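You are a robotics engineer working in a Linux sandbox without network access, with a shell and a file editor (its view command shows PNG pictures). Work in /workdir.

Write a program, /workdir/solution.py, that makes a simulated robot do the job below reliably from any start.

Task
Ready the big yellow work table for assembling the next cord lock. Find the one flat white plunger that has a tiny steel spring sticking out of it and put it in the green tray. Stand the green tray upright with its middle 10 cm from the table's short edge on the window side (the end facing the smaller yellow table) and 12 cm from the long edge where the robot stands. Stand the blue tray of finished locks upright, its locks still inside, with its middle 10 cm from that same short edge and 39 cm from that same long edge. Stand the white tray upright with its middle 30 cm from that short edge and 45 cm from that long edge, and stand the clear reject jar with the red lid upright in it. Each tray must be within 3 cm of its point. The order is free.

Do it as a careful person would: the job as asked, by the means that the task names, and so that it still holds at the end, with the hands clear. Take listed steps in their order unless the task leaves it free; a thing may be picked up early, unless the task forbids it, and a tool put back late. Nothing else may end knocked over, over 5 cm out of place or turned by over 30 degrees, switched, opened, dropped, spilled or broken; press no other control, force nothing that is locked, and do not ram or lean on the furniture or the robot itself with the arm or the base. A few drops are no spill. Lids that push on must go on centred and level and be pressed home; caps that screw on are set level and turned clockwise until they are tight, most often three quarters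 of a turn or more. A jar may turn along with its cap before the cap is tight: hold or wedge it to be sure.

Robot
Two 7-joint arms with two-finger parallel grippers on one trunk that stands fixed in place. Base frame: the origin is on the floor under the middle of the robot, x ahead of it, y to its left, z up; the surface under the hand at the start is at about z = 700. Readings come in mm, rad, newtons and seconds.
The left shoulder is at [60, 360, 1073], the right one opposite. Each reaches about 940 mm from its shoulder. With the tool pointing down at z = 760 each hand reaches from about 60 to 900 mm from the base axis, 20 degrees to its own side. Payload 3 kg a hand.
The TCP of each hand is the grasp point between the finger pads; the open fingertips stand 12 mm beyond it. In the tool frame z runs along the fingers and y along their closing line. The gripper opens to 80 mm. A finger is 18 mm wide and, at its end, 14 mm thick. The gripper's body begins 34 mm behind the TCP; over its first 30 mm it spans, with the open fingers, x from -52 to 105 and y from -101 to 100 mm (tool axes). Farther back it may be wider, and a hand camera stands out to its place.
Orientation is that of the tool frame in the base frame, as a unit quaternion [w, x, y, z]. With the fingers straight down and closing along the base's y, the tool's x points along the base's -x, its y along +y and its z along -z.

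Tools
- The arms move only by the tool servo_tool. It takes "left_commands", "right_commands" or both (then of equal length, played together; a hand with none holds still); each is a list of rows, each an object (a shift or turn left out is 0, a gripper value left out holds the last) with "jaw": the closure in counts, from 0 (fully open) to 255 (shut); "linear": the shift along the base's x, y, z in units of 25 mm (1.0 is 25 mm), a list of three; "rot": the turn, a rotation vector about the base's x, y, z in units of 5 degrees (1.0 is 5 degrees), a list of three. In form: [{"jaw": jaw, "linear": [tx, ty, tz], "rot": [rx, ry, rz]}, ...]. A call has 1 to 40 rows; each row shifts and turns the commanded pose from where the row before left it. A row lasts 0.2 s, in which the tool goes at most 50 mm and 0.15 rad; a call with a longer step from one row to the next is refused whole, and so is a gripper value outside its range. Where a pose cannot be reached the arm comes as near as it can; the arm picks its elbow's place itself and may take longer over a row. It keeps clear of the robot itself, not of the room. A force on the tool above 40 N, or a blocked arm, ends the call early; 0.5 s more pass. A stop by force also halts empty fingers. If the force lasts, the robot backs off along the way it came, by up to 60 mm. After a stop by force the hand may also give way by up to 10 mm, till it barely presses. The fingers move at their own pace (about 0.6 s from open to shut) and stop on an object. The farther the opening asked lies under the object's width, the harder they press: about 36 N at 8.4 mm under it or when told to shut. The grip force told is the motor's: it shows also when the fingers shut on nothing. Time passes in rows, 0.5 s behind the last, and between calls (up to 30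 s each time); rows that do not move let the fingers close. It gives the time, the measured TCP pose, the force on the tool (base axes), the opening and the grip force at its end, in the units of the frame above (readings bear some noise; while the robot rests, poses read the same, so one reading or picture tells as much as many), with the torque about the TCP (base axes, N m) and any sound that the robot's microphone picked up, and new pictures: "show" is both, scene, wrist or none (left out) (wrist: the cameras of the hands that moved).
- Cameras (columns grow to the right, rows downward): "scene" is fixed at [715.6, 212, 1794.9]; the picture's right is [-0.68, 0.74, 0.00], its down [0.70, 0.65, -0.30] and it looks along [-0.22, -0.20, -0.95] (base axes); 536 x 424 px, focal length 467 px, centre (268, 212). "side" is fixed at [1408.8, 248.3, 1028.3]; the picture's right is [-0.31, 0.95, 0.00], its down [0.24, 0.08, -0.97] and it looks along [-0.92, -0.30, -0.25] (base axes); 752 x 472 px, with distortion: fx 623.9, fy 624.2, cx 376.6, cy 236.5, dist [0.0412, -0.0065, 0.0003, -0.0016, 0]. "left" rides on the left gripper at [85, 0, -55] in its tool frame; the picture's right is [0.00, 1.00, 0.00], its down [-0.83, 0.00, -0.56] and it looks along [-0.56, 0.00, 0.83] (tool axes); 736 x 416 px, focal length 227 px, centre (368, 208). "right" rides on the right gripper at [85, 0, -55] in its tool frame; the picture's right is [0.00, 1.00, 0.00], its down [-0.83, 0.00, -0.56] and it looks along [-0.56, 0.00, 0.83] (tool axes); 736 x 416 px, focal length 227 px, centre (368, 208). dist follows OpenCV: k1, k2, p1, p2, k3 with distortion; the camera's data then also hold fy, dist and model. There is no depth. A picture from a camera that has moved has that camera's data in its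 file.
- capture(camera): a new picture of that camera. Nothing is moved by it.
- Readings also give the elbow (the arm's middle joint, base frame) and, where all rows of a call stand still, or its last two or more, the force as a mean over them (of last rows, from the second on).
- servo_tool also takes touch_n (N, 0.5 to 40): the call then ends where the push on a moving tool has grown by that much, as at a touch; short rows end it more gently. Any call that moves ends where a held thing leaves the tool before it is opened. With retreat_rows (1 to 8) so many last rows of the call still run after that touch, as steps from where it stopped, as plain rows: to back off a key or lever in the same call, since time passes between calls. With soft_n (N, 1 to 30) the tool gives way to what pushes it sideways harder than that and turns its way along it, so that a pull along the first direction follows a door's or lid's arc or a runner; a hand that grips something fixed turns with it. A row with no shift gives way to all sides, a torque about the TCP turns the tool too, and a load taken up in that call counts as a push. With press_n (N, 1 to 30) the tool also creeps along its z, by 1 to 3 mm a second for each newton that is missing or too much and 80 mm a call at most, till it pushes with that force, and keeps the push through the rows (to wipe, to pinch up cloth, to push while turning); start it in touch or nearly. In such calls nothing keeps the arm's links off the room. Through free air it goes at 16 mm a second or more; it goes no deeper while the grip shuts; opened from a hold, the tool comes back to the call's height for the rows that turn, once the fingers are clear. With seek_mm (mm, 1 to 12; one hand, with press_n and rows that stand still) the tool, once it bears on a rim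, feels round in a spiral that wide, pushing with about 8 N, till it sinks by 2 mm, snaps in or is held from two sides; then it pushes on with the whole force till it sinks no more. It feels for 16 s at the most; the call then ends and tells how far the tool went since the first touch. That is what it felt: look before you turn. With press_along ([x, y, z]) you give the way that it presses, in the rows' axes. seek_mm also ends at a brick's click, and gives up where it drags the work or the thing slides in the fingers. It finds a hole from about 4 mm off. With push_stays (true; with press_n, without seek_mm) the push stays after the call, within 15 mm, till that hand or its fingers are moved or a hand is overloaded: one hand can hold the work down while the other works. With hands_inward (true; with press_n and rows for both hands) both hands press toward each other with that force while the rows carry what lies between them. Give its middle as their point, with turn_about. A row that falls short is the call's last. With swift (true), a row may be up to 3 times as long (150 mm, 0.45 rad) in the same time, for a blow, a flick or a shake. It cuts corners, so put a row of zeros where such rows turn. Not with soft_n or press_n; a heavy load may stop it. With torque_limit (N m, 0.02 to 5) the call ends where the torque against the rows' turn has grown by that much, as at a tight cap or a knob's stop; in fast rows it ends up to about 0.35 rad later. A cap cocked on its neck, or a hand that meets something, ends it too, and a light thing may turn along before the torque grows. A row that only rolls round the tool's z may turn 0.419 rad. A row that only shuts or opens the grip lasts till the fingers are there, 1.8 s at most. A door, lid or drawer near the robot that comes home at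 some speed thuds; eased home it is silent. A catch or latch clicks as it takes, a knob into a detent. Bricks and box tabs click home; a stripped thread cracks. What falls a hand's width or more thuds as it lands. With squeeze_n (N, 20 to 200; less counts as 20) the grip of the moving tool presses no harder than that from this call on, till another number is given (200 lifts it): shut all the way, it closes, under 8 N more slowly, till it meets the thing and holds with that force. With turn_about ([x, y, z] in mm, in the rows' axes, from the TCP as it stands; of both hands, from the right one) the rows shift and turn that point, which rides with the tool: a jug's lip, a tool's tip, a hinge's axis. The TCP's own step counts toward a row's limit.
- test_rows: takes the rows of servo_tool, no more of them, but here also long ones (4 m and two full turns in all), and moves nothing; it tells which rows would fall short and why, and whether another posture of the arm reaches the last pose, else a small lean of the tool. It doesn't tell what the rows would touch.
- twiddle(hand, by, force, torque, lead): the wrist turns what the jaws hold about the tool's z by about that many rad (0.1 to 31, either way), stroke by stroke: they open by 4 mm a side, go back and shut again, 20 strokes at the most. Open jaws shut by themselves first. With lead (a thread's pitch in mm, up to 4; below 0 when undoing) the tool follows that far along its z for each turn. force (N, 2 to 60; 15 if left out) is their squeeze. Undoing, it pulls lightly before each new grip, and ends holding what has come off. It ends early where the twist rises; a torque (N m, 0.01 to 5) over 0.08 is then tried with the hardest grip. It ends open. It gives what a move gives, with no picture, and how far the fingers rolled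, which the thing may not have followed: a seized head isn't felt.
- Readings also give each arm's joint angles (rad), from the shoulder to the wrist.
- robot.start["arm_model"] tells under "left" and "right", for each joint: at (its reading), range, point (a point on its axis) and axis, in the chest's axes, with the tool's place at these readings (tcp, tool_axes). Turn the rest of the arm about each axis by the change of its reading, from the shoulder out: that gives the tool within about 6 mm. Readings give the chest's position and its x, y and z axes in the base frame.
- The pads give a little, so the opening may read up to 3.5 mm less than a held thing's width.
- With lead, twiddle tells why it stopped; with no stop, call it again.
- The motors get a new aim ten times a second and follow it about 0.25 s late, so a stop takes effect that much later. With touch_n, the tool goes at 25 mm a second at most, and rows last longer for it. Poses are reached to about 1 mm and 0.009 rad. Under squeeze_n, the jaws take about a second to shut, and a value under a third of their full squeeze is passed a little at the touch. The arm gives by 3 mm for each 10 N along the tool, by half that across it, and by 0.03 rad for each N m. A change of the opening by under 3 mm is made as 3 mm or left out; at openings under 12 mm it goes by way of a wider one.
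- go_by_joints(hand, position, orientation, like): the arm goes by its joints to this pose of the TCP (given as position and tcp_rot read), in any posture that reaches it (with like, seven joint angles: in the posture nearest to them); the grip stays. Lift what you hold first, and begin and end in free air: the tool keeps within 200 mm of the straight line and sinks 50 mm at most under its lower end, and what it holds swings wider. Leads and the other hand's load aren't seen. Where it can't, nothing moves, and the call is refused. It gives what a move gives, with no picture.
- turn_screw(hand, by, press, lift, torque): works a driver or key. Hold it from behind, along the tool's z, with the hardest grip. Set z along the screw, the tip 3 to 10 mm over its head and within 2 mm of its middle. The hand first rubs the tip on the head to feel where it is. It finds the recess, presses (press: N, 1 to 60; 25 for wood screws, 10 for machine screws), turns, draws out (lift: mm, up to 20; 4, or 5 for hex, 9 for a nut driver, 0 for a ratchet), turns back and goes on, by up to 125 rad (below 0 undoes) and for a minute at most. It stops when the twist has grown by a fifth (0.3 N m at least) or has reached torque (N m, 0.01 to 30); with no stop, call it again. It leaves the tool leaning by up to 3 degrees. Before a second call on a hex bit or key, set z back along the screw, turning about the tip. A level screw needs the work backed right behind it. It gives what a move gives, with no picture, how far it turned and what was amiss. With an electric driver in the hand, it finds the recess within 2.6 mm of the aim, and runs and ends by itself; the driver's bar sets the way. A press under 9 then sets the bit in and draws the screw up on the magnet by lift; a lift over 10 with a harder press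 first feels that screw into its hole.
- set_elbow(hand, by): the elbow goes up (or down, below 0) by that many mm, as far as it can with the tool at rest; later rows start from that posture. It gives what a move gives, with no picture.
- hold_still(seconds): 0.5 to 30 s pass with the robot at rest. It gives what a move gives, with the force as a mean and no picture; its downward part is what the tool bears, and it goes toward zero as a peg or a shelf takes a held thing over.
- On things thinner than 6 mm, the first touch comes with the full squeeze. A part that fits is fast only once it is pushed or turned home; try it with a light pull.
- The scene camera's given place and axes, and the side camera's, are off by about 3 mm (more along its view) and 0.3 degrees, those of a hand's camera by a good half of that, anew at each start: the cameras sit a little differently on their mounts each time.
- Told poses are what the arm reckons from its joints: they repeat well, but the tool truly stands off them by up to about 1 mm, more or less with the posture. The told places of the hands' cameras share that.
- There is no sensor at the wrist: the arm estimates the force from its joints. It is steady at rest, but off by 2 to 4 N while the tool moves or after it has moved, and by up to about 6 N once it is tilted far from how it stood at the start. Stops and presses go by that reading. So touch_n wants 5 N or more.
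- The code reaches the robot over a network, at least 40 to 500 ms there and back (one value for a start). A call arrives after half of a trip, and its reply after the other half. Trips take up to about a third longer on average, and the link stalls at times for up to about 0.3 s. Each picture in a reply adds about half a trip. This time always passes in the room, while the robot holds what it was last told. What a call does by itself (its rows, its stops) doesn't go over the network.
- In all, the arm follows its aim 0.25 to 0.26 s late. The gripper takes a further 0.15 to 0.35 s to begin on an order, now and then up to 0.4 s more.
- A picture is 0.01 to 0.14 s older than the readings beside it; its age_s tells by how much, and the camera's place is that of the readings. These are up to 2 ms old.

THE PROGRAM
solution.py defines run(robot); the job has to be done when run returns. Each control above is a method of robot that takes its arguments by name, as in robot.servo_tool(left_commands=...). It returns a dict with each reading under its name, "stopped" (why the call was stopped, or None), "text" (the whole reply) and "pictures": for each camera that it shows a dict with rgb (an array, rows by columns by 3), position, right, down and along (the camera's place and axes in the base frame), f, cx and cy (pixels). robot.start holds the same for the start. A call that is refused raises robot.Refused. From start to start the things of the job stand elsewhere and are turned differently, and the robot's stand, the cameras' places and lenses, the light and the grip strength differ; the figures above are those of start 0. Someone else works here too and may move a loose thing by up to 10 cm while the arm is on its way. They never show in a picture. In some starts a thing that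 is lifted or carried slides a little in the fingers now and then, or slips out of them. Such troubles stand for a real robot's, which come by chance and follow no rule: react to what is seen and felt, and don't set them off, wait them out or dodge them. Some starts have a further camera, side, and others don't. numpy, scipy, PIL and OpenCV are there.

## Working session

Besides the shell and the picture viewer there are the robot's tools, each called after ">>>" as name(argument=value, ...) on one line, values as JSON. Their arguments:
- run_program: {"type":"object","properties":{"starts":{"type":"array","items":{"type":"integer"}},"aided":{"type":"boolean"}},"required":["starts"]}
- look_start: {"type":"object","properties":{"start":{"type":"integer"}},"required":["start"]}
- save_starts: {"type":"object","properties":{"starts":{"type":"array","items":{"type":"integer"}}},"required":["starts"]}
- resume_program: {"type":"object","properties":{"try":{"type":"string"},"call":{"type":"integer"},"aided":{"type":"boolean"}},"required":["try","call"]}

Start 0 reads:
time: 0.0
left_position: [505.2, 325.6, 990.8]
left_tcp_rot: [0.0, 0.0, 1.0, 0.0]
left_contact_force: [0.0, 0.0, 0.0]
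left_moment: [0.0, 0.0, 0.0]
left_width: 80.0
left_finger_force: 0.0
left_joint angles: [0.005, -0.192, 0.072, 2.512, 0.019, 0.822, 0.063]
left_elbow: [81.0, 353.9, 1399.1]
right_position: [588.9, -185.9, 1016.9]
right_tcp_rot: [0.0, 0.0, 1.0, 0.0]
right_contact_force: [0.0, 0.0, 0.0]
right_moment: [0.0, 0.0, 0.0]
right_width: 80.0
right_finger_force: 0.0
right_joint angles: [0.237, 0.086, 0.084, 2.11, -0.009, 0.948, 0.325]
right_elbow: [164.0, -328.1, 1381.0]
chest position: [0.1, -0.1, 1073.1]
chest axes: [[1.0, 0.0, 0.0], [0.0, 1.0, 0.0], [0.0, 0.0, 1.0]]
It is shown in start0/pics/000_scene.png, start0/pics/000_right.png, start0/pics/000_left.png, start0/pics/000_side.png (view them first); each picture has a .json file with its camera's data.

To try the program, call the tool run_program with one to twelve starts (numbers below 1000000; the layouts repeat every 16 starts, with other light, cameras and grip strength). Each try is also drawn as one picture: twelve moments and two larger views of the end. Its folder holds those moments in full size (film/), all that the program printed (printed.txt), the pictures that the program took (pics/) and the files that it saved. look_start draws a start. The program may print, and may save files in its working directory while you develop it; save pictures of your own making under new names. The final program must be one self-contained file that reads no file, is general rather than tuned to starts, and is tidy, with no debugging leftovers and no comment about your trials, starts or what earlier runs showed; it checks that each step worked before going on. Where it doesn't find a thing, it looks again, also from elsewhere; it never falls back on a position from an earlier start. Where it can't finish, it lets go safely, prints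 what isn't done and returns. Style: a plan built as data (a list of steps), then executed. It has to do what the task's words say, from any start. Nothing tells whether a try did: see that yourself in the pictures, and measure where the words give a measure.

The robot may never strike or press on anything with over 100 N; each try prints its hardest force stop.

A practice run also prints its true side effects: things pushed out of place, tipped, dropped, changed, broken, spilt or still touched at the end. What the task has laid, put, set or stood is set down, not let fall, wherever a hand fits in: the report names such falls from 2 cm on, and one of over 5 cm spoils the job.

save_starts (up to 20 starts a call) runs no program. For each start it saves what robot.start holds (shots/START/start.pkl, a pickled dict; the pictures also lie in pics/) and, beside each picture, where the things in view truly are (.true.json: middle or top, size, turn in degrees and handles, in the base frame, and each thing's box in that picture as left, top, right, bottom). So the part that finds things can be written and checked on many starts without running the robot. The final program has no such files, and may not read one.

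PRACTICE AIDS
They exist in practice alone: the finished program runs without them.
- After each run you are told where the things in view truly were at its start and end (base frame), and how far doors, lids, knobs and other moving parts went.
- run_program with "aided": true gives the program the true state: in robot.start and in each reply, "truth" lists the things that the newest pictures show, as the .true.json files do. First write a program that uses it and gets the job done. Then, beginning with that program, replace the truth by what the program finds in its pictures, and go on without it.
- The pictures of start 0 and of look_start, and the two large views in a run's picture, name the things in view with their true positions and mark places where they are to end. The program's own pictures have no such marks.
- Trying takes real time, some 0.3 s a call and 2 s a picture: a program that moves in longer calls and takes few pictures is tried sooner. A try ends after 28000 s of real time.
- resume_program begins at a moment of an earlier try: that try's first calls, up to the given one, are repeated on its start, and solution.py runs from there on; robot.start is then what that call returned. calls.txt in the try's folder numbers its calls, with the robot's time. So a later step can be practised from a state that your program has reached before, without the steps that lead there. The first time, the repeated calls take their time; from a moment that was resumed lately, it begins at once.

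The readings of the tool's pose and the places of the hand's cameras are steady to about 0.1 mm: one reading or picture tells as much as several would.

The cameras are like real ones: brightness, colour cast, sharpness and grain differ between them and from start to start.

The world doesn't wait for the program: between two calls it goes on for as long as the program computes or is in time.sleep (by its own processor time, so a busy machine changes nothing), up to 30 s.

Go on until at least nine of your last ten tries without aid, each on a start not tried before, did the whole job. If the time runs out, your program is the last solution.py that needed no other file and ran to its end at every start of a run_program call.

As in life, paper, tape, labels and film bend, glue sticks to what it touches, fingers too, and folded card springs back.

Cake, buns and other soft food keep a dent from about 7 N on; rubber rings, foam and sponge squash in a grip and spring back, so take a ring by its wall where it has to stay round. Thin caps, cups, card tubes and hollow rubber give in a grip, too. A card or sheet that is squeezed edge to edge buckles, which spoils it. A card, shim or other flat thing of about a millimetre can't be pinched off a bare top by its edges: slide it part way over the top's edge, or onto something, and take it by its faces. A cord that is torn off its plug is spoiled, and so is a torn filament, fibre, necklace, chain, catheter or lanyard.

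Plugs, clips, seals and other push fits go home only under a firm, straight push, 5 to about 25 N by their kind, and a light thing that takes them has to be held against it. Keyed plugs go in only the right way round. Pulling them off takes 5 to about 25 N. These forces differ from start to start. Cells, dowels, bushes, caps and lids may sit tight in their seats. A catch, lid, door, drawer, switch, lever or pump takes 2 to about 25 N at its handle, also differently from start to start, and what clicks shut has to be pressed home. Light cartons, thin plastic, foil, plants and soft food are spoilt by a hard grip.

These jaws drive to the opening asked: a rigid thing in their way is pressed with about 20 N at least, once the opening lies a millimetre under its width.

```bash
cd /workdir; ls -laR . | head -50; cat start0/pics/*.json; nproc; free -g; python3 -c "import cv2, scipy, numpy; print(cv2.__version__, scipy.__version__, numpy.__version__)"; pip list 2>/dev/null
```

```text
.:
total 16
drwxr-xr-x  4 agent agent 4096 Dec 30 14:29 .
drwxr-xr-x 22 root  root  4096 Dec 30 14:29 ..
drwxr-xr-x  2 agent agent 4096 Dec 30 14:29 pics
drwxr-xr-x  3 agent agent 4096 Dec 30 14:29 start0

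./pics:
total 8
drwxr-xr-x 2 agent agent 4096 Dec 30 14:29 .
drwxr-xr-x 4 agent agent 4096 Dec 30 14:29 ..

./start0:
total 12
drwxr-xr-x 3 agent agent 4096 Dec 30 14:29 .
drwxr-xr-x 4 agent agent 4096 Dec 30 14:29 ..
drwxr-xr-x 2 agent agent 4096 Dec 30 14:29 pics

./start0/pics:
total 1696
drwxr-xr-x 2 agent agent   4096 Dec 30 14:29 .
drwxr-xr-x 3 agent agent   4096 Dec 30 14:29 ..
-rw-r--r-- 1 agent agent    194 Jan  1  1970 000_left.json
-rw-r--r-- 1 agent agent 418493 Jan  1  1970 000_left.png
-rw-r--r-- 1 agent agent    195 Jan  1  1970 000_right.json
-rw-r--r-- 1 agent agent 418537 Jan  1  1970 000_right.png
-rw-r--r-- 1 agent agent    196 Jan  1  1970 000_scene.json
-rw-r--r-- 1 agent agent 380244 Jan  1  1970 000_scene.png
-rw-r--r-- 1 agent agent    275 Jan  1  1970 000_side.json
-rw-r--r-- 1 agent agent 486973 Jan  1  1970 000_side.png
{"position": [420.4, 325.6, 1045.2], "right": [-0.0006, 1.0, -0.002], "down": [0.8266, 0.0016, 0.5629], "along": [0.5629, -0.0014, -0.8266], "f": 226.8, "cx": 368.0, "cy": 208.0, "age_s": 0.021}{"position": [503.4, -186.7, 1071.5], "right": [0.0006, 1.0, -0.0012], "down": [0.8266, 0.0002, 0.5627], "along": [0.5627, -0.0012, -0.8266], "f": 226.8, "cx": 368.0, "cy": 208.0, "age_s": 0.052}{"position": [715.6, 212.0, 1794.9], "right": [-0.6765, 0.7365, 0.0], "down": [0.7031, 0.6458, -0.2977], "along": [-0.2192, -0.2014, -0.9547], "f": 467.0, "cx": 268.0, "cy": 212.0, "age_s": 0.046}{"position": [1408.8, 248.3, 1028.3], "right": [-0.3134, 0.9496, 0.0], "down": [0.2419, 0.0798, -0.967], "along": [-0.9183, -0.3031, -0.2548], "f": 623.9, "cx": 376.6, "cy": 236.5, "fy": 624.2, "dist": [0.0412, -0.0065, 0.0003, -0.0016, 0], "model": "radial", "age_s": 0.034}2
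               total        used        free      shared  buff/cache   available
Mem:               3           0           3           0           0           3
Swap:              0           0           0
4.12.0 1.16.1 2.3.5
```

View /workdir/start0/pics/000_scene.png

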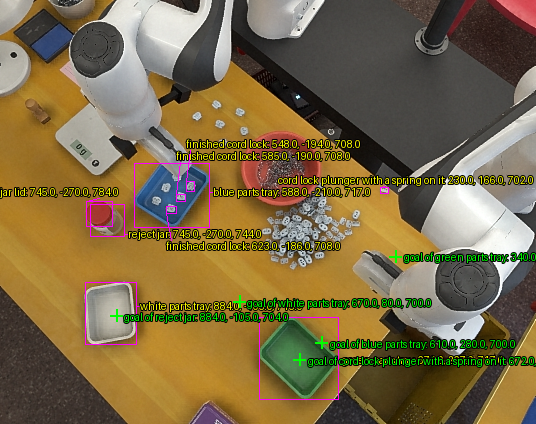

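View /workdir/start0/pics/000_right.png

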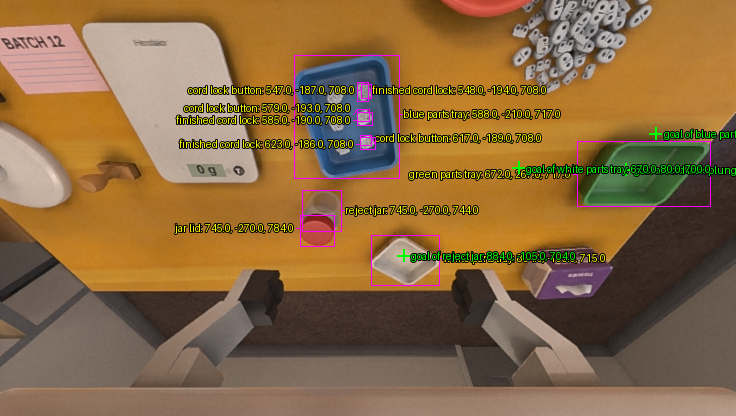

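View /workdir/start0/pics/000_left.png

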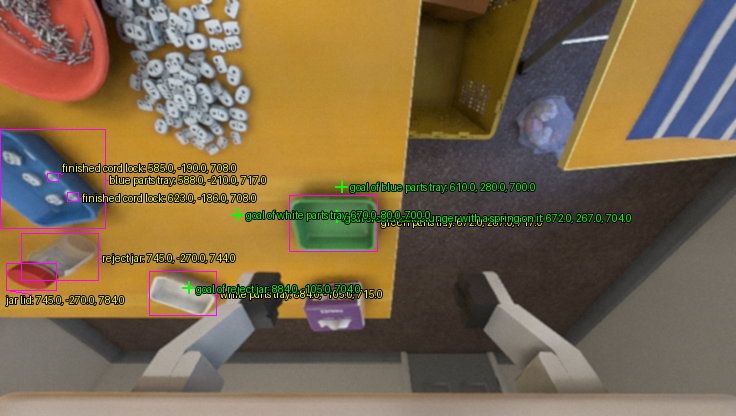

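View /workdir/start0/pics/000_side.png

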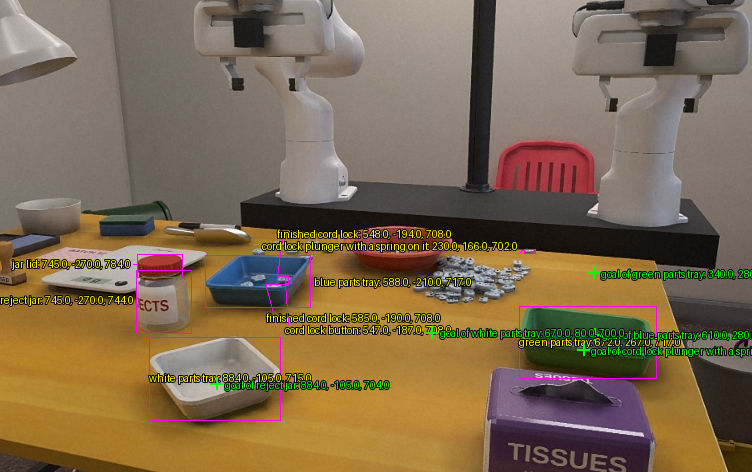

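>>> save_starts(starts=[0,1,2,3,4,5,6,7,8,9,10,11,12,13,14,15])

```text
shots/0: start.pkl, pics/000_scene.true.json, pics/000_right.true.json, pics/000_left.true.json, pics/000_side.true.json
shots/1: start.pkl, pics/000_scene.true.json, pics/000_right.true.json, pics/000_left.true.json, pics/000_side.true.json
shots/2: start.pkl, pics/000_scene.true.json, pics/000_right.true.json, pics/000_left.true.json, pics/000_side.true.json
shots/3: start.pkl, pics/000_scene.true.json, pics/000_right.true.json, pics/000_left.true.json, pics/000_side.true.json
shots/4: start.pkl, pics/000_scene.true.json, pics/000_right.true.json, pics/000_left.true.json, pics/000_side.true.json
shots/5: start.pkl, pics/000_scene.true.json, pics/000_right.true.json, pics/000_left.true.json, pics/000_side.true.json
shots/6: start.pkl, pics/000_scene.true.json, pics/000_right.true.json, pics/000_left.true.json, pics/000_side.true.json
shots/7: start.pkl, pics/000_scene.true.json, pics/000_right.true.json, pics/000_left.true.json, pics/000_side.true.json
shots/8: start.pkl, pics/000_scene.true.json, pics/000_right.true.json, pics/000_left.true.json, pics/000_side.true.json
shots/9: start.pkl, pics/000_scene.true.json, pics/000_right.true.json, pics/000_left.true.json, pics/000_side.true.json
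shots/10: start.pkl, pics/000_scene.true.json, pics/000_right.true.json, pics/000_left.true.json, pics/000_side.true.json
shots/11: start.pkl, pics/000_scene.true.json, pics/000_right.true.json, pics/000_left.true.json, pics/000_side.true.json
shots/12: start.pkl, pics/000_scene.true.json, pics/000_right.true.json, pics/000_left.true.json, pics/000_side.true.json
shots/13: start.pkl, pics/000_scene.true.json, pics/000_right.true.json, pics/000_left.true.json, pics/000_side.true.json
shots/14: start.pkl, pics/000_scene.true.json, pics/000_right.true.json, pics/000_left.true.json, pics/000_side.true.json
shots/15: start.pkl, pics/000_scene.true.json, pics/000_right.true.json, pics/000_left.true.json, pics/000_side.true.json
```

```bash
cd /workdir; ls -R shots/0; cat shots/0/pics/000_scene.true.json; echo; python3 -c "
import pickle
s=pickle.load(open('shots/0/start.pkl','rb'))
for k,v in s.items():
    if k=='pictures':
        for c,p in v.items(): print(c,{a:(b if a!='rgb' else b.shape) for a,b in p.items()})
    else: print(k,v)
"
```

```text
shots/0:
pics
start.pkl

shots/0/pics:
000_left.json
000_left.png
000_left.true.json
000_right.json
000_right.png
000_right.true.json
000_scene.json
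000_scene.png
000_scene.true.json
000_side.json
000_side.png
000_side.true.json
{"time_s": 0.0, "things": [{"name": "cord lock plunger with a spring on it", "centre": [230.0, 166.0, 702.0], "size": [18.0, 14.0, 4.0], "yaw": -65.0, "tilt": 0, "foot_top_z": [700.0, 703.0], "box": [380, 187, 388, 193]}, {"name": "pass tray", "top": [672.0, 267.0, 704.0], "size": [122.0, 92.0], "yaw": -90.0}, {"name": "green parts tray", "centre": [672.0, 267.0, 717.0], "size": [140.0, 110.0, 35.0], "yaw": -90.0, "tilt": 0, "foot_top_z": [700.0, 735.0], "box": [259, 317, 338, 399]}, {"name": "assembly spot", "top": [310.0, 200.0, 700.0], "size": [280.0, 150.0], "yaw": -90.0}, {"name": "blue parts tray", "centre": [588.0, -210.0, 717.0], "size": [150.0, 120.0, 35.0], "yaw": -170.0, "tilt": 0, "foot_top_z": [700.0, 735.0], "box": [134, 163, 209, 227]}, {"name": "yellow work table", "top": [650.0, -20.0, 700.0], "size": [680.0, 170.0], "yaw": -90.0}, {"name": "white parts tray", "centre": [884.0, -105.0, 715.0], "size": [120.0, 100.0, 30.0], "yaw": -127.0, "tilt": 0, "foot_top_z": [700.0, 730.0], "box": [85, 282, 136, 344]}, {"name": "reject jar", "centre": [745.0, -270.0, 744.0], "size": [64.0, 64.0, 88.0], "yaw": 73.0, "tilt": 0, "foot_top_z": [700.0, 788.0], "box": [90, 204, 124, 236]}, {"name": "reject tray", "top": [884.0, -105.0, 704.0], "size": [102.0, 82.0], "yaw": -127.0}, {"name": "jar lid", "centre": [745.0, -270.0, 784.0], "size": [54.0, 54.0, 15.0], "yaw": 73.0, "tilt": 0, "foot_top_z": [776.0, 791.0], "box": [86, 201, 112, 226]}, {"name": "finished cord lock", "centre": [585.0, -190.0, 708.0], "size": [24.0, 16.0, 8.0], "yaw": 117.0, "tilt": 0, "foot_top_z": [704.0, 712.0], "box": [176, 194, 185, 201]}, {"name": "cord lock button", "centre": [579.0, -193.0, 708.0], "moves": "slides",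 "axis": [0.89, 0.46, 0.0], "now": -0.0, "shut_open": [0.0, 3.0]}, {"name": "cord lock button", "centre": [617.0, -189.0, 708.0], "moves": "slides", "axis": [0.9, 0.44, 0.0], "now": -0.0, "shut_open": [0.0, 3.0]}, {"name": "finished cord lock", "centre": [623.0, -186.0, 708.0], "size": [24.0, 16.0, 8.0], "yaw": 116.0, "tilt": 0, "foot_top_z": [704.0, 712.0], "box": [166, 206, 176, 213]}, {"name": "finished cord lock", "centre": [548.0, -194.0, 708.0], "size": [24.0, 16.0, 8.0], "yaw": 12.0, "tilt": 0, "foot_top_z": [704.0, 712.0], "box": [186, 181, 194, 191]}, {"name": "cord lock button", "centre": [547.0, -187.0, 708.0], "moves": "slides", "axis": [0.2, -0.98, 0.0], "now": -0.0, "shut_open": [0.0, 3.0]}]}
stopped None
text time: 0.0
left_position: [505.2, 325.6, 990.8]
left_tcp_rot: [0.0, 0.0, 1.0, 0.0]
left_contact_force: [0.0, 0.0, 0.0]
left_moment: [0.0, 0.0, 0.0]
left_width: 80.0
left_finger_force: 0.0
left_joint angles: [0.005, -0.192, 0.072, 2.512, 0.019, 0.822, 0.063]
left_elbow: [81.0, 353.9, 1399.1]
right_position: [588.9, -185.9, 1016.9]
right_tcp_rot: [0.0, 0.0, 1.0, 0.0]
right_contact_force: [0.0, 0.0, 0.0]
right_moment: [0.0, 0.0, 0.0]
right_width: 80.0
right_finger_force: 0.0
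right_joint angles: [0.237, 0.086, 0.084, 2.11, -0.009, 0.948, 0.325]
right_elbow: [164.0, -328.1, 1381.0]
chest position: [0.1, -0.1, 1073.1]
chest axes: [[1.0, 0.0, 0.0], [0.0, 1.0, 0.0], [0.0, 0.0, 1.0]]
time 0.0
left_position [505.2, 325.6, 990.8]
left_tcp_rot [0.0, 0.0, 1.0, 0.0]
left_contact_force [0.0, 0.0, 0.0]
left_moment [0.0, 0.0, 0.0]
left_width 80.0
left_finger_force 0.0
left_joint angles [0.005, -0.192, 0.072, 2.512, 0.019, 0.822, 0.063]
left_elbow [81.0, 353.9, 1399.1]
right_position [588.9, -185.9, 1016.9]
right_tcp_rot [0.0, 0.0, 1.0, 0.0]
right_contact_force [0.0, 0.0, 0.0]
right_moment [0.0, 0.0, 0.0]
right_width 80.0
right_finger_force 0.0
right_joint angles [0.237, 0.086, 0.084, 2.11, -0.009, 0.948, 0.325]
right_elbow [164.0, -328.1, 1381.0]
chest position [0.1, -0.1, 1073.1]
chest axes [[1.0, 0.0, 0.0], [0.0, 1.0, 0.0], [0.0, 0.0, 1.0]]
scene {'position': array([ 715.6,  212. , 1794.9]), 'right': array([-0.6765,  0.7365,  0.    ]), 'down': array([ 0.7031,  0.6458, -0.2977]), 'along': array([-0.2192, -0.2014, -0.9547]), 'f': 467.0, 'cx': 268.0, 'cy': 212.0, 'age_s': 0.046, 'rgb': (424, 536, 3)}
right {'position': array([ 503.4, -186.7, 1071.5]), 'right': array([ 6.0e-04,  1.0e+00, -1.2e-03]), 'down': array([8.266e-01, 2.000e-04, 5.627e-01]), 'along': array([ 0.5627, -0.0012, -0.8266]), 'f': 226.8, 'cx': 368.0, 'cy': 208.0, 'age_s': 0.052, 'rgb': (416, 736, 3)}
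left {'position': array([ 420.4,  325.6, 1045.2]), 'right': array([-6.e-04,  1.e+00, -2.e-03]), 'down': array([0.8266, 0.0016, 0.5629]), 'along': array([ 0.5629, -0.0014, -0.8266]), 'f': 226.8, 'cx': 368.0, 'cy': 208.0, 'age_s': 0.021, 'rgb': (416, 736, 3)}
side {'position': array([1408.8,  248.3, 1028.3]), 'right': array([-0.3134,  0.9496,  0.    ]), 'down': array([ 0.2419,  0.0798, -0.967 ]), 'along': array([-0.9183, -0.3031, -0.2548]), 'f': 623.9, 'cx': 376.6, 'cy': 236.5, 'fy': 624.2, 'dist': array([ 0.0412, -0.0065,  0.0003, -0.0016,  0.    ]), 'model': 'radial', 'age_s': 0.034, 'rgb': (472, 752, 3)}
arm_model {'left': {'at': [0.00506, -0.19129, 0.07208, 2.51101, 0.01972, 0.82153, 0.06301], 'range': [[-2.86234, 2.86234], [-1.72788, 1.72788], [-2.86234, 2.86234], [0.10472, 3.03687], [-2.86234, 2.86234], [-0.57596, 3.12414], [-3.64774, 2.07694]], 'point': [[60.0, 360.0, 0.0], [60.0, 360.0, 0.0], [-0.1, 360.3, 310.2], [80.7, 353.9, 325.9], [417.3, 331.1, 124.7], [417.3, 331.1, 124.7], [505.1, 325.5, 17.7]], 'axis': [[0.0, 0.0, -1.0], [0.0051, 1.0, 0.0], [0.1901, -0.001, -0.9818], [0.0758, 0.997, 0.0137], [-0.7307, 0.0462, 0.6811], [0.0624, 0.9981, -0.0007], [0.0001, 0.0007, 1.0]], 'slides': [False, False, False, False, False, False, False], 'tcp': [505.1, 325.5, -82.3], 'tool_axes': [[-1.0, -0.0006, 0.0001], [-0.0006, 1.0, -0.0007], [-0.0001, -0.0007, -1.0]]}, 'right': {'at': [0.23649, 0.085, 0.0829, 2.1094, -0.00855, 0.94789, 0.32463], 'range': [[-2.86234, 2.86234], [-1.72788, 1.72788], [-2.86234, 2.86234], [0.10472, 3.03687], [-2.86234, 2.86234], [-0.57596, 3.12414], [-3.64774, 2.07694]], 'point': [[60.0, -360.0, 0.0], [60.0, -360.0, 0.0], [86.1, -353.7, 314.9], [164.1, -327.9, 307.9], [505.5, -213.9, 150.8], [505.5, -213.9, 150.8], [588.9, -185.8, 43.7]], 'axis': [[0.0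, 0.0, 1.0], [-0.2344, 0.9722, 0.0], [0.0825, 0.0199, 0.9964], [-0.3138, 0.9495, 0.007], [0.7697, 0.2587, -0.5836], [-0.3185, 0.9479, 0.0001], [-0.0004, 0.0, -1.0]], 'slides': [False, False, False, False, False, False, False], 'tcp': [588.9, -185.8, -56.3], 'tool_axes': [[-1.0, 0.0005, 0.0004], [0.0005, 1.0, 0.0], [-0.0004, 0.0, -1.0]]}}
```

```bash
cd /workdir; mkdir -p dev; cat > dev/list.py <<'E'
import json,pickle,glob,sys
import numpy as np
for n in map(int,sys.argv[1:]):
    s=pickle.load(open(f'shots/{n}/start.pkl','rb'))
    T={}
    for f in glob.glob(f'shots/{n}/pics/*.true.json'):
        for t in json.load(open(f))['things']:
            if 'lock' in t['name'] and 'plunger' not in t['name']: continue
            T.setdefault(t['name'],t)
    print('==',n,list(s['pictures']),s['left_position'],s['right_position'],s['chest position'],s['pictures']['scene']['position'],s['pictures']['scene']['f'])
    for k,t in sorted(T.items()):
        if k in('pass tray','reject tray','jar lid'): continue
        print('   ',k[:20].ljust(20),t.get('centre',t.get('top')),t.get('size'),t.get('yaw'),t.get('tilt'))
E
python3 dev/list.py $(seq 0 15)
python3 - <<'E'
import cv2,numpy as np
for g in range(4):
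    ims=[cv2.resize(cv2.imread(f'/workdir/shots/{n}/pics/000_scene.png'),None,fx=1.5,fy=1.5,interpolation=cv2.INTER_CUBIC) for n in range(4*g,4*g+4)]
    cv2.imwrite(f'/workdir/dev/m{g}.png',np.vstack([np.hstack(ims[:2]),np.hstack(ims[2:])]))
E
```

```text
== 0 ['scene', 'right', 'left', 'side'] [505.2, 325.6, 990.8] [588.9, -185.9, 1016.9] [0.1, -0.1, 1073.1] [ 715.6  212.  1794.9] 467.0
    assembly spot        [310.0, 200.0, 700.0] [280.0, 150.0] -90.0 None
    blue parts tray      [588.0, -210.0, 717.0] [150.0, 120.0, 35.0] -170.0 0
    cord lock plunger wi [230.0, 166.0, 702.0] [18.0, 14.0, 4.0] -65.0 0
    green parts tray     [672.0, 267.0, 717.0] [140.0, 110.0, 35.0] -90.0 0
    reject jar           [745.0, -270.0, 744.0] [64.0, 64.0, 88.0] 73.0 0
    white parts tray     [884.0, -105.0, 715.0] [120.0, 100.0, 30.0] -127.0 0
    yellow work table    [650.0, -20.0, 700.0] [680.0, 170.0] -90.0 None
== 1 ['scene', 'right', 'left', 'side'] [632.0, 207.4, 983.7] [527.1, -234.6, 993.1] [0.1, -0.0, 1073.3] [ 799.5 -115.  1727.9] 346.1
    assembly spot        [310.0, 150.0, 700.0] [280.0, 150.0] -90.0 None
    blue parts tray      [578.0, -145.0, 717.0] [150.0, 120.0, 35.0] -73.0 0
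    cord lock plunger wi [247.0, 16.0, 702.0] [18.0, 14.0, 4.0] 39.0 0
    green parts tray     [655.0, 142.0, 717.0] [140.0, 110.0, 35.0] -90.0 0
    reject jar           [640.0, -323.0, 744.0] [64.0, 64.0, 88.0] -56.0 0
    white parts tray     [814.0, -103.0, 715.0] [120.0, 100.0, 30.0] 131.0 0
    yellow work table    [650.0, -70.0, 700.0] [680.0, 170.0] -90.0 None
== 2 ['scene', 'right', 'left', 'side'] [530.6, 293.9, 1001.5] [554.4, -190.9, 913.4] [0.3, 0.1, 1073.0] [ 800.7   78.6 2091.3] 567.0
    assembly spot        [310.0, 150.0, 700.0] [280.0, 150.0] -90.0 None
    blue parts tray      [578.0, -172.0, 717.0] [150.0, 120.0, 35.0] 33.0 0
    cord lock plunger wi [248.0, 31.0, 702.0] [18.0, 14.0, 4.0] -101.0 0
    green parts tray     [678.0, 143.0, 717.0] [140.0, 110.0, 35.0] -90.0 0
    reject jar           [642.0, -329.0, 744.0] [64.0, 64.0, 88.0] 94.0 0
    white parts tray     [825.0, 26.0, 715.0] [120.0, 100.0, 30.0] -25.0 0
    yellow work table    [650.0, -70.0, 700.0] [680.0, 170.0] -90.0 None
== 3 ['scene', 'right', 'left', 'side'] [613.5, 275.5, 916.5] [492.9, -211.8, 1007.2] [-0.1, 0.2, 1072.8] [ 510.8 -262.6 1827.1] 433.5
    assembly spot        [410.0, 150.0, 700.0] [280.0, 150.0] -90.0 None
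    blue parts tray      [695.0, -204.0, 717.0] [150.0, 120.0, 35.0] -171.0 0
    cord lock plunger    [508.0, 109.0, 702.0] [18.0, 14.0, 4.0] 98.0 0
    cord lock plunger wi [337.0, 266.0, 702.0] [18.0, 14.0, 4.0] 27.0 0
    green parts tray     [721.0, 259.0, 717.0] [140.0, 110.0, 35.0] -90.0 0
    reject jar           [778.0, -82.0, 744.0] [64.0, 64.0, 88.0] -5.0 0
    white parts tray     [913.0, -212.0, 715.0] [120.0, 100.0, 30.0] -98.0 0
    yellow work table    [750.0, -70.0, 700.0] [680.0, 170.0] -90.0 None
== 4 ['scene', 'right', 'left', 'side'] [595.6, 249.9, 984.1] [574.5, -213.5, 920.2] [0.0, 0.0, 1073.2] [ 509.9 -257.4 1867.1] 446.7
    assembly spot        [310.0, 150.0, 700.0] [280.0, 150.0] -90.0 None
    blue parts tray      [510.0, -319.0, 717.0] [150.0, 120.0, 35.0] -9.0 0
    cord lock plunger wi [241.0, 264.0, 702.0] [18.0, 14.0, 4.0] 43.0 0
    green parts tray     [683.0, 138.0, 717.0] [140.0, 110.0, 35.0] -90.0 0
    reject jar           [735.0, -260.0, 744.0] [64.0, 64.0, 88.0] 133.0 0
    white parts tray     [846.0, -72.0, 715.0] [120.0, 100.0, 30.0] 40.0 0
    yellow work table    [650.0, -70.0, 700.0] [680.0, 170.0] -90.0 None
== 5 ['scene', 'right', 'left', 'side'] [525.3, 194.5, 920.8] [612.8, -250.3, 1003.3] [0.0, 0.1, 1073.2] [ 399.8  156.7 1821.5] 453.5
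    assembly spot        [310.0, 150.0, 700.0] [280.0, 150.0] -90.0 None
    blue parts tray      [529.0, -333.0, 717.0] [150.0, 120.0, 35.0] 11.0 0
    cord lock plunger    [524.0, 74.0, 702.0] [18.0, 14.0, 4.0] 4.0 0
    cord lock plunger wi [227.0, 34.0, 702.0] [18.0, 14.0, 4.0] 47.0 0
    green parts tray     [681.0, 82.0, 717.0] [140.0, 110.0, 35.0] -90.0 0
    reject jar           [580.0, -136.0, 744.0] [64.0, 64.0, 88.0] 99.0 0
    white parts tray     [737.0, -292.0, 715.0] [120.0, 100.0, 30.0] 20.0 0
    yellow work table    [650.0, -70.0, 700.0] [680.0, 170.0] -90.0 None
== 6 ['scene', 'right', 'left', 'side'] [588.7, 239.6, 998.8] [556.7, -324.9, 964.9] [-0.2, -0.0, 1072.9] [ 910.   -17.7 1798.4] 478.9
    assembly spot        [310.0, 150.0, 700.0] [280.0, 150.0] -90.0 None
    blue parts tray      [572.0, -312.0, 717.0] [150.0, 120.0, 35.0] -62.0 0
    cord lock plunger wi [366.0, 145.0, 702.0] [18.0, 14.0, 4.0] -13.0 0
    green parts tray     [729.0, -23.0, 717.0] [140.0, 110.0, 35.0] -90.0 0
    reject jar           [630.0, -140.0, 744.0] [64.0, 64.0, 88.0] -92.0 0
    white parts tray     [894.0, -308.0, 715.0] [120.0, 100.0, 30.0] 126.0 0
    yellow work table    [650.0, -70.0, 700.0] [680.0, 170.0] -90.0 None
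== 7 ['scene', 'right', 'left', 'side'] [588.0, 203.5, 976.3] [497.4, -241.8, 950.0] [-0.1, -0.0, 1073.2] [ 700.8 -271.2 1766.8] 280.0
    assembly spot        [310.0, 150.0, 700.0] [280.0, 150.0] -90.0 None
    blue parts tray      [514.0, -277.0, 717.0] [150.0, 120.0, 35.0] -178.0 0
    cord lock plunger wi [244.0, 15.0, 702.0] [18.0, 14.0, 4.0] -50.0 0
    green parts tray     [735.0, 258.0, 717.0] [140.0, 110.0, 35.0] -90.0 0
    reject jar           [723.0, -304.0, 744.0] [64.0, 64.0, 88.0] 146.0 0
    white parts tray     [671.0, -112.0, 715.0] [120.0, 100.0, 30.0] 144.0 0
    yellow work table    [650.0, -70.0, 700.0] [680.0, 170.0] -90.0 None
== 8 ['scene', 'right', 'left', 'side'] [524.2, 53.7, 918.9] [446.2, -356.3, 965.4] [0.1, 0.1, 1073.0] [ 702.1   37.1 2238.1] 582.5
    assembly spot        [890.0, -350.0, 700.0] [280.0, 150.0] 90.0 None
    blue parts tray      [692.0, 142.0, 717.0] [150.0, 120.0, 35.0] -7.0 0
    cord lock plunger wi [939.0, -284.0, 702.0] [18.0, 14.0, 4.0] -165.0 0
    green parts tray     [561.0, -315.0, 717.0] [140.0, 110.0, 35.0] 90.0 0
    kitchen scale tare b [534.0, 255.0, 719.0] None None None
    reject jar           [503.0, 173.0, 744.0] [64.0, 64.0, 88.0] 102.0 0
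    tissue pack          [290.0, -400.0, 737.0] None None None
    white parts tray     [303.0, -202.0, 715.0] [120.0, 100.0, 30.0] 15.0 0
    yellow work table    [550.0, -130.0, 700.0] [680.0, 170.0] 90.0 None
== 9 ['scene', 'right', 'left', 'side'] [543.0, 245.0, 921.6] [600.4, -194.8, 1003.5] [0.1, -0.1, 1072.9] [ 545.  -160.5 2142.2] 560.2
    assembly spot        [310.0, 150.0, 700.0] [280.0, 150.0] -90.0 None
    blue parts tray      [564.0, -303.0, 717.0] [150.0, 120.0, 35.0] -5.0 0
    cord lock plunger    [524.0, 74.0, 702.0] [18.0, 14.0, 4.0] 4.0 0
    cord lock plunger wi [298.0, 43.0, 702.0] [18.0, 14.0, 4.0] -12.0 0
    green parts tray     [624.0, 257.0, 717.0] [140.0, 110.0, 35.0] -90.0 0
    reject jar           [617.0, -156.0, 744.0] [64.0, 64.0, 88.0] 169.0 0
    white parts tray     [815.0, -137.0, 715.0] [120.0, 100.0, 30.0] -64.0 0
    yellow work table    [650.0, -70.0, 700.0] [680.0, 170.0] -90.0 None
== 10 ['scene', 'right', 'left', 'side'] [670.2, 176.0, 1010.5] [509.4, -372.1, 1000.5] [0.1, -0.0, 1073.0] [ 660.   -89.8 1882.3] 374.6
    assembly spot        [310.0, 150.0, 700.0] [280.0, 150.0] -90.0 None
    blue parts tray      [501.0, -320.0, 717.0] [150.0, 120.0, 35.0] -179.0 0
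    cord lock plunger wi [233.0, 92.0, 702.0] [18.0, 14.0, 4.0] -148.0 0
    green parts tray     [657.0, -38.0, 717.0] [140.0, 110.0, 35.0] -90.0 0
    reject jar           [685.0, -364.0, 744.0] [64.0, 64.0, 88.0] -128.0 0
    white parts tray     [842.0, -334.0, 715.0] [120.0, 100.0, 30.0] -104.0 0
    yellow work table    [650.0, -70.0, 700.0] [680.0, 170.0] -90.0 None
== 11 ['scene', 'right', 'left', 'side'] [473.1, 284.4, 943.4] [568.1, -229.4, 923.1] [-0.0, 0.1, 1073.1] [ 433.3 -284.2 1778.1] 420.4
    assembly spot        [360.0, 200.0, 700.0] [280.0, 150.0] -90.0 None
    blue parts tray      [645.0, -114.0, 717.0] [150.0, 120.0, 35.0] 126.0 0
    cord lock plunger wi [303.0, 107.0, 702.0] [18.0, 14.0, 4.0] -26.0 0
    green parts tray     [680.0, 140.0, 717.0] [140.0, 110.0, 35.0] -90.0 0
    reject jar           [760.0, -272.0, 744.0] [64.0, 64.0, 88.0] 142.0 0
    white parts tray     [870.0, -138.0, 715.0] [120.0, 100.0, 30.0] 69.0 0
    yellow work table    [700.0, -20.0, 700.0] [680.0, 170.0] -90.0 None
== 12 ['scene', 'right', 'left', 'side'] [601.4, 245.0, 956.8] [642.2, -195.0, 924.7] [0.0, -0.1, 1073.0] [ 223.2   39.8 1735.4] 382.5
    assembly spot        [310.0, 150.0, 700.0] [280.0, 150.0] -90.0 None
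    blue parts tray      [603.0, -289.0, 717.0] [150.0, 120.0, 35.0] 3.0 0
    cord lock plunger wi [377.0, 142.0, 702.0] [18.0, 14.0, 4.0] -20.0 0
    green parts tray     [607.0, -28.0, 717.0] [140.0, 110.0, 35.0] -90.0 0
    reject jar           [635.0, -156.0, 744.0] [64.0, 64.0, 88.0] 72.0 0
    white parts tray     [788.0, -57.0, 715.0] [120.0, 100.0, 30.0] 39.0 0
    yellow work table    [650.0, -70.0, 700.0] [680.0, 170.0] -90.0 None
== 13 ['scene', 'right', 'left', 'side'] [537.1, 319.8, 982.5] [500.0, -206.7, 1010.4] [-0.1, 0.0, 1072.9] [ 838.2  -71.8 2106.9] 560.5
    assembly spot        [310.0, 150.0, 700.0] [280.0, 150.0] -90.0 None
    blue parts tray      [538.0, -284.0, 717.0] [150.0, 120.0, 35.0] 7.0 0
    cord lock plunger wi [294.0, 67.0, 702.0] [18.0, 14.0, 4.0] 113.0 0
    green parts tray     [651.0, 254.0, 717.0] [140.0, 110.0, 35.0] -90.0 0
    reject jar           [722.0, -365.0, 744.0] [64.0, 64.0, 88.0] 76.0 0
    white parts tray     [734.0, -38.0, 715.0] [120.0, 100.0, 30.0] 113.0 0
    yellow work table    [650.0, -70.0, 700.0] [680.0, 170.0] -90.0 None
== 14 ['scene', 'right', 'left', 'side'] [551.1, 273.9, 920.4] [489.9, -221.4, 1008.3] [0.0, 0.1, 1072.9] [ 642.4 -119.  1784.7] 370.1
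    assembly spot        [310.0, 200.0, 700.0] [280.0, 150.0] -90.0 None
    blue parts tray      [520.0, -271.0, 717.0] [150.0, 120.0, 35.0] 173.0 0
    cord lock plunger    [524.0, 124.0, 702.0] [18.0, 14.0, 4.0] 4.0 0
    cord lock plunger wi [308.0, 87.0, 702.0] [18.0, 14.0, 4.0] 35.0 0
    green parts tray     [713.0, 218.0, 717.0] [140.0, 110.0, 35.0] -90.0 0
    reject jar           [705.0, -251.0, 744.0] [64.0, 64.0, 88.0] 166.0 0
    white parts tray     [699.0, -111.0, 715.0] [120.0, 100.0, 30.0] -4.0 0
    yellow work table    [650.0, -20.0, 700.0] [680.0, 170.0] -90.0 None
== 15 ['scene', 'right', 'left', 'side'] [523.7, 316.2, 945.5] [604.8, -143.6, 934.5] [0.0, -0.1, 1073.1] [ 449.1 -187.6 1840.5] 404.9
    assembly spot        [310.0, 200.0, 700.0] [280.0, 150.0] -90.0 None
    blue parts tray      [602.0, -286.0, 717.0] [150.0, 120.0, 35.0] 178.0 0
    cord lock plunger wi [249.0, 207.0, 702.0] [18.0, 14.0, 4.0] 47.0 0
    green parts tray     [694.0, 277.0, 717.0] [140.0, 110.0, 35.0] -90.0 0
    reject jar           [612.0, -75.0, 744.0] [64.0, 64.0, 88.0] -159.0 0
    white parts tray     [892.0, -138.0, 715.0] [120.0, 100.0, 30.0] -117.0 0
    yellow work table    [650.0, -20.0, 700.0] [680.0, 170.0] -90.0 None
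```

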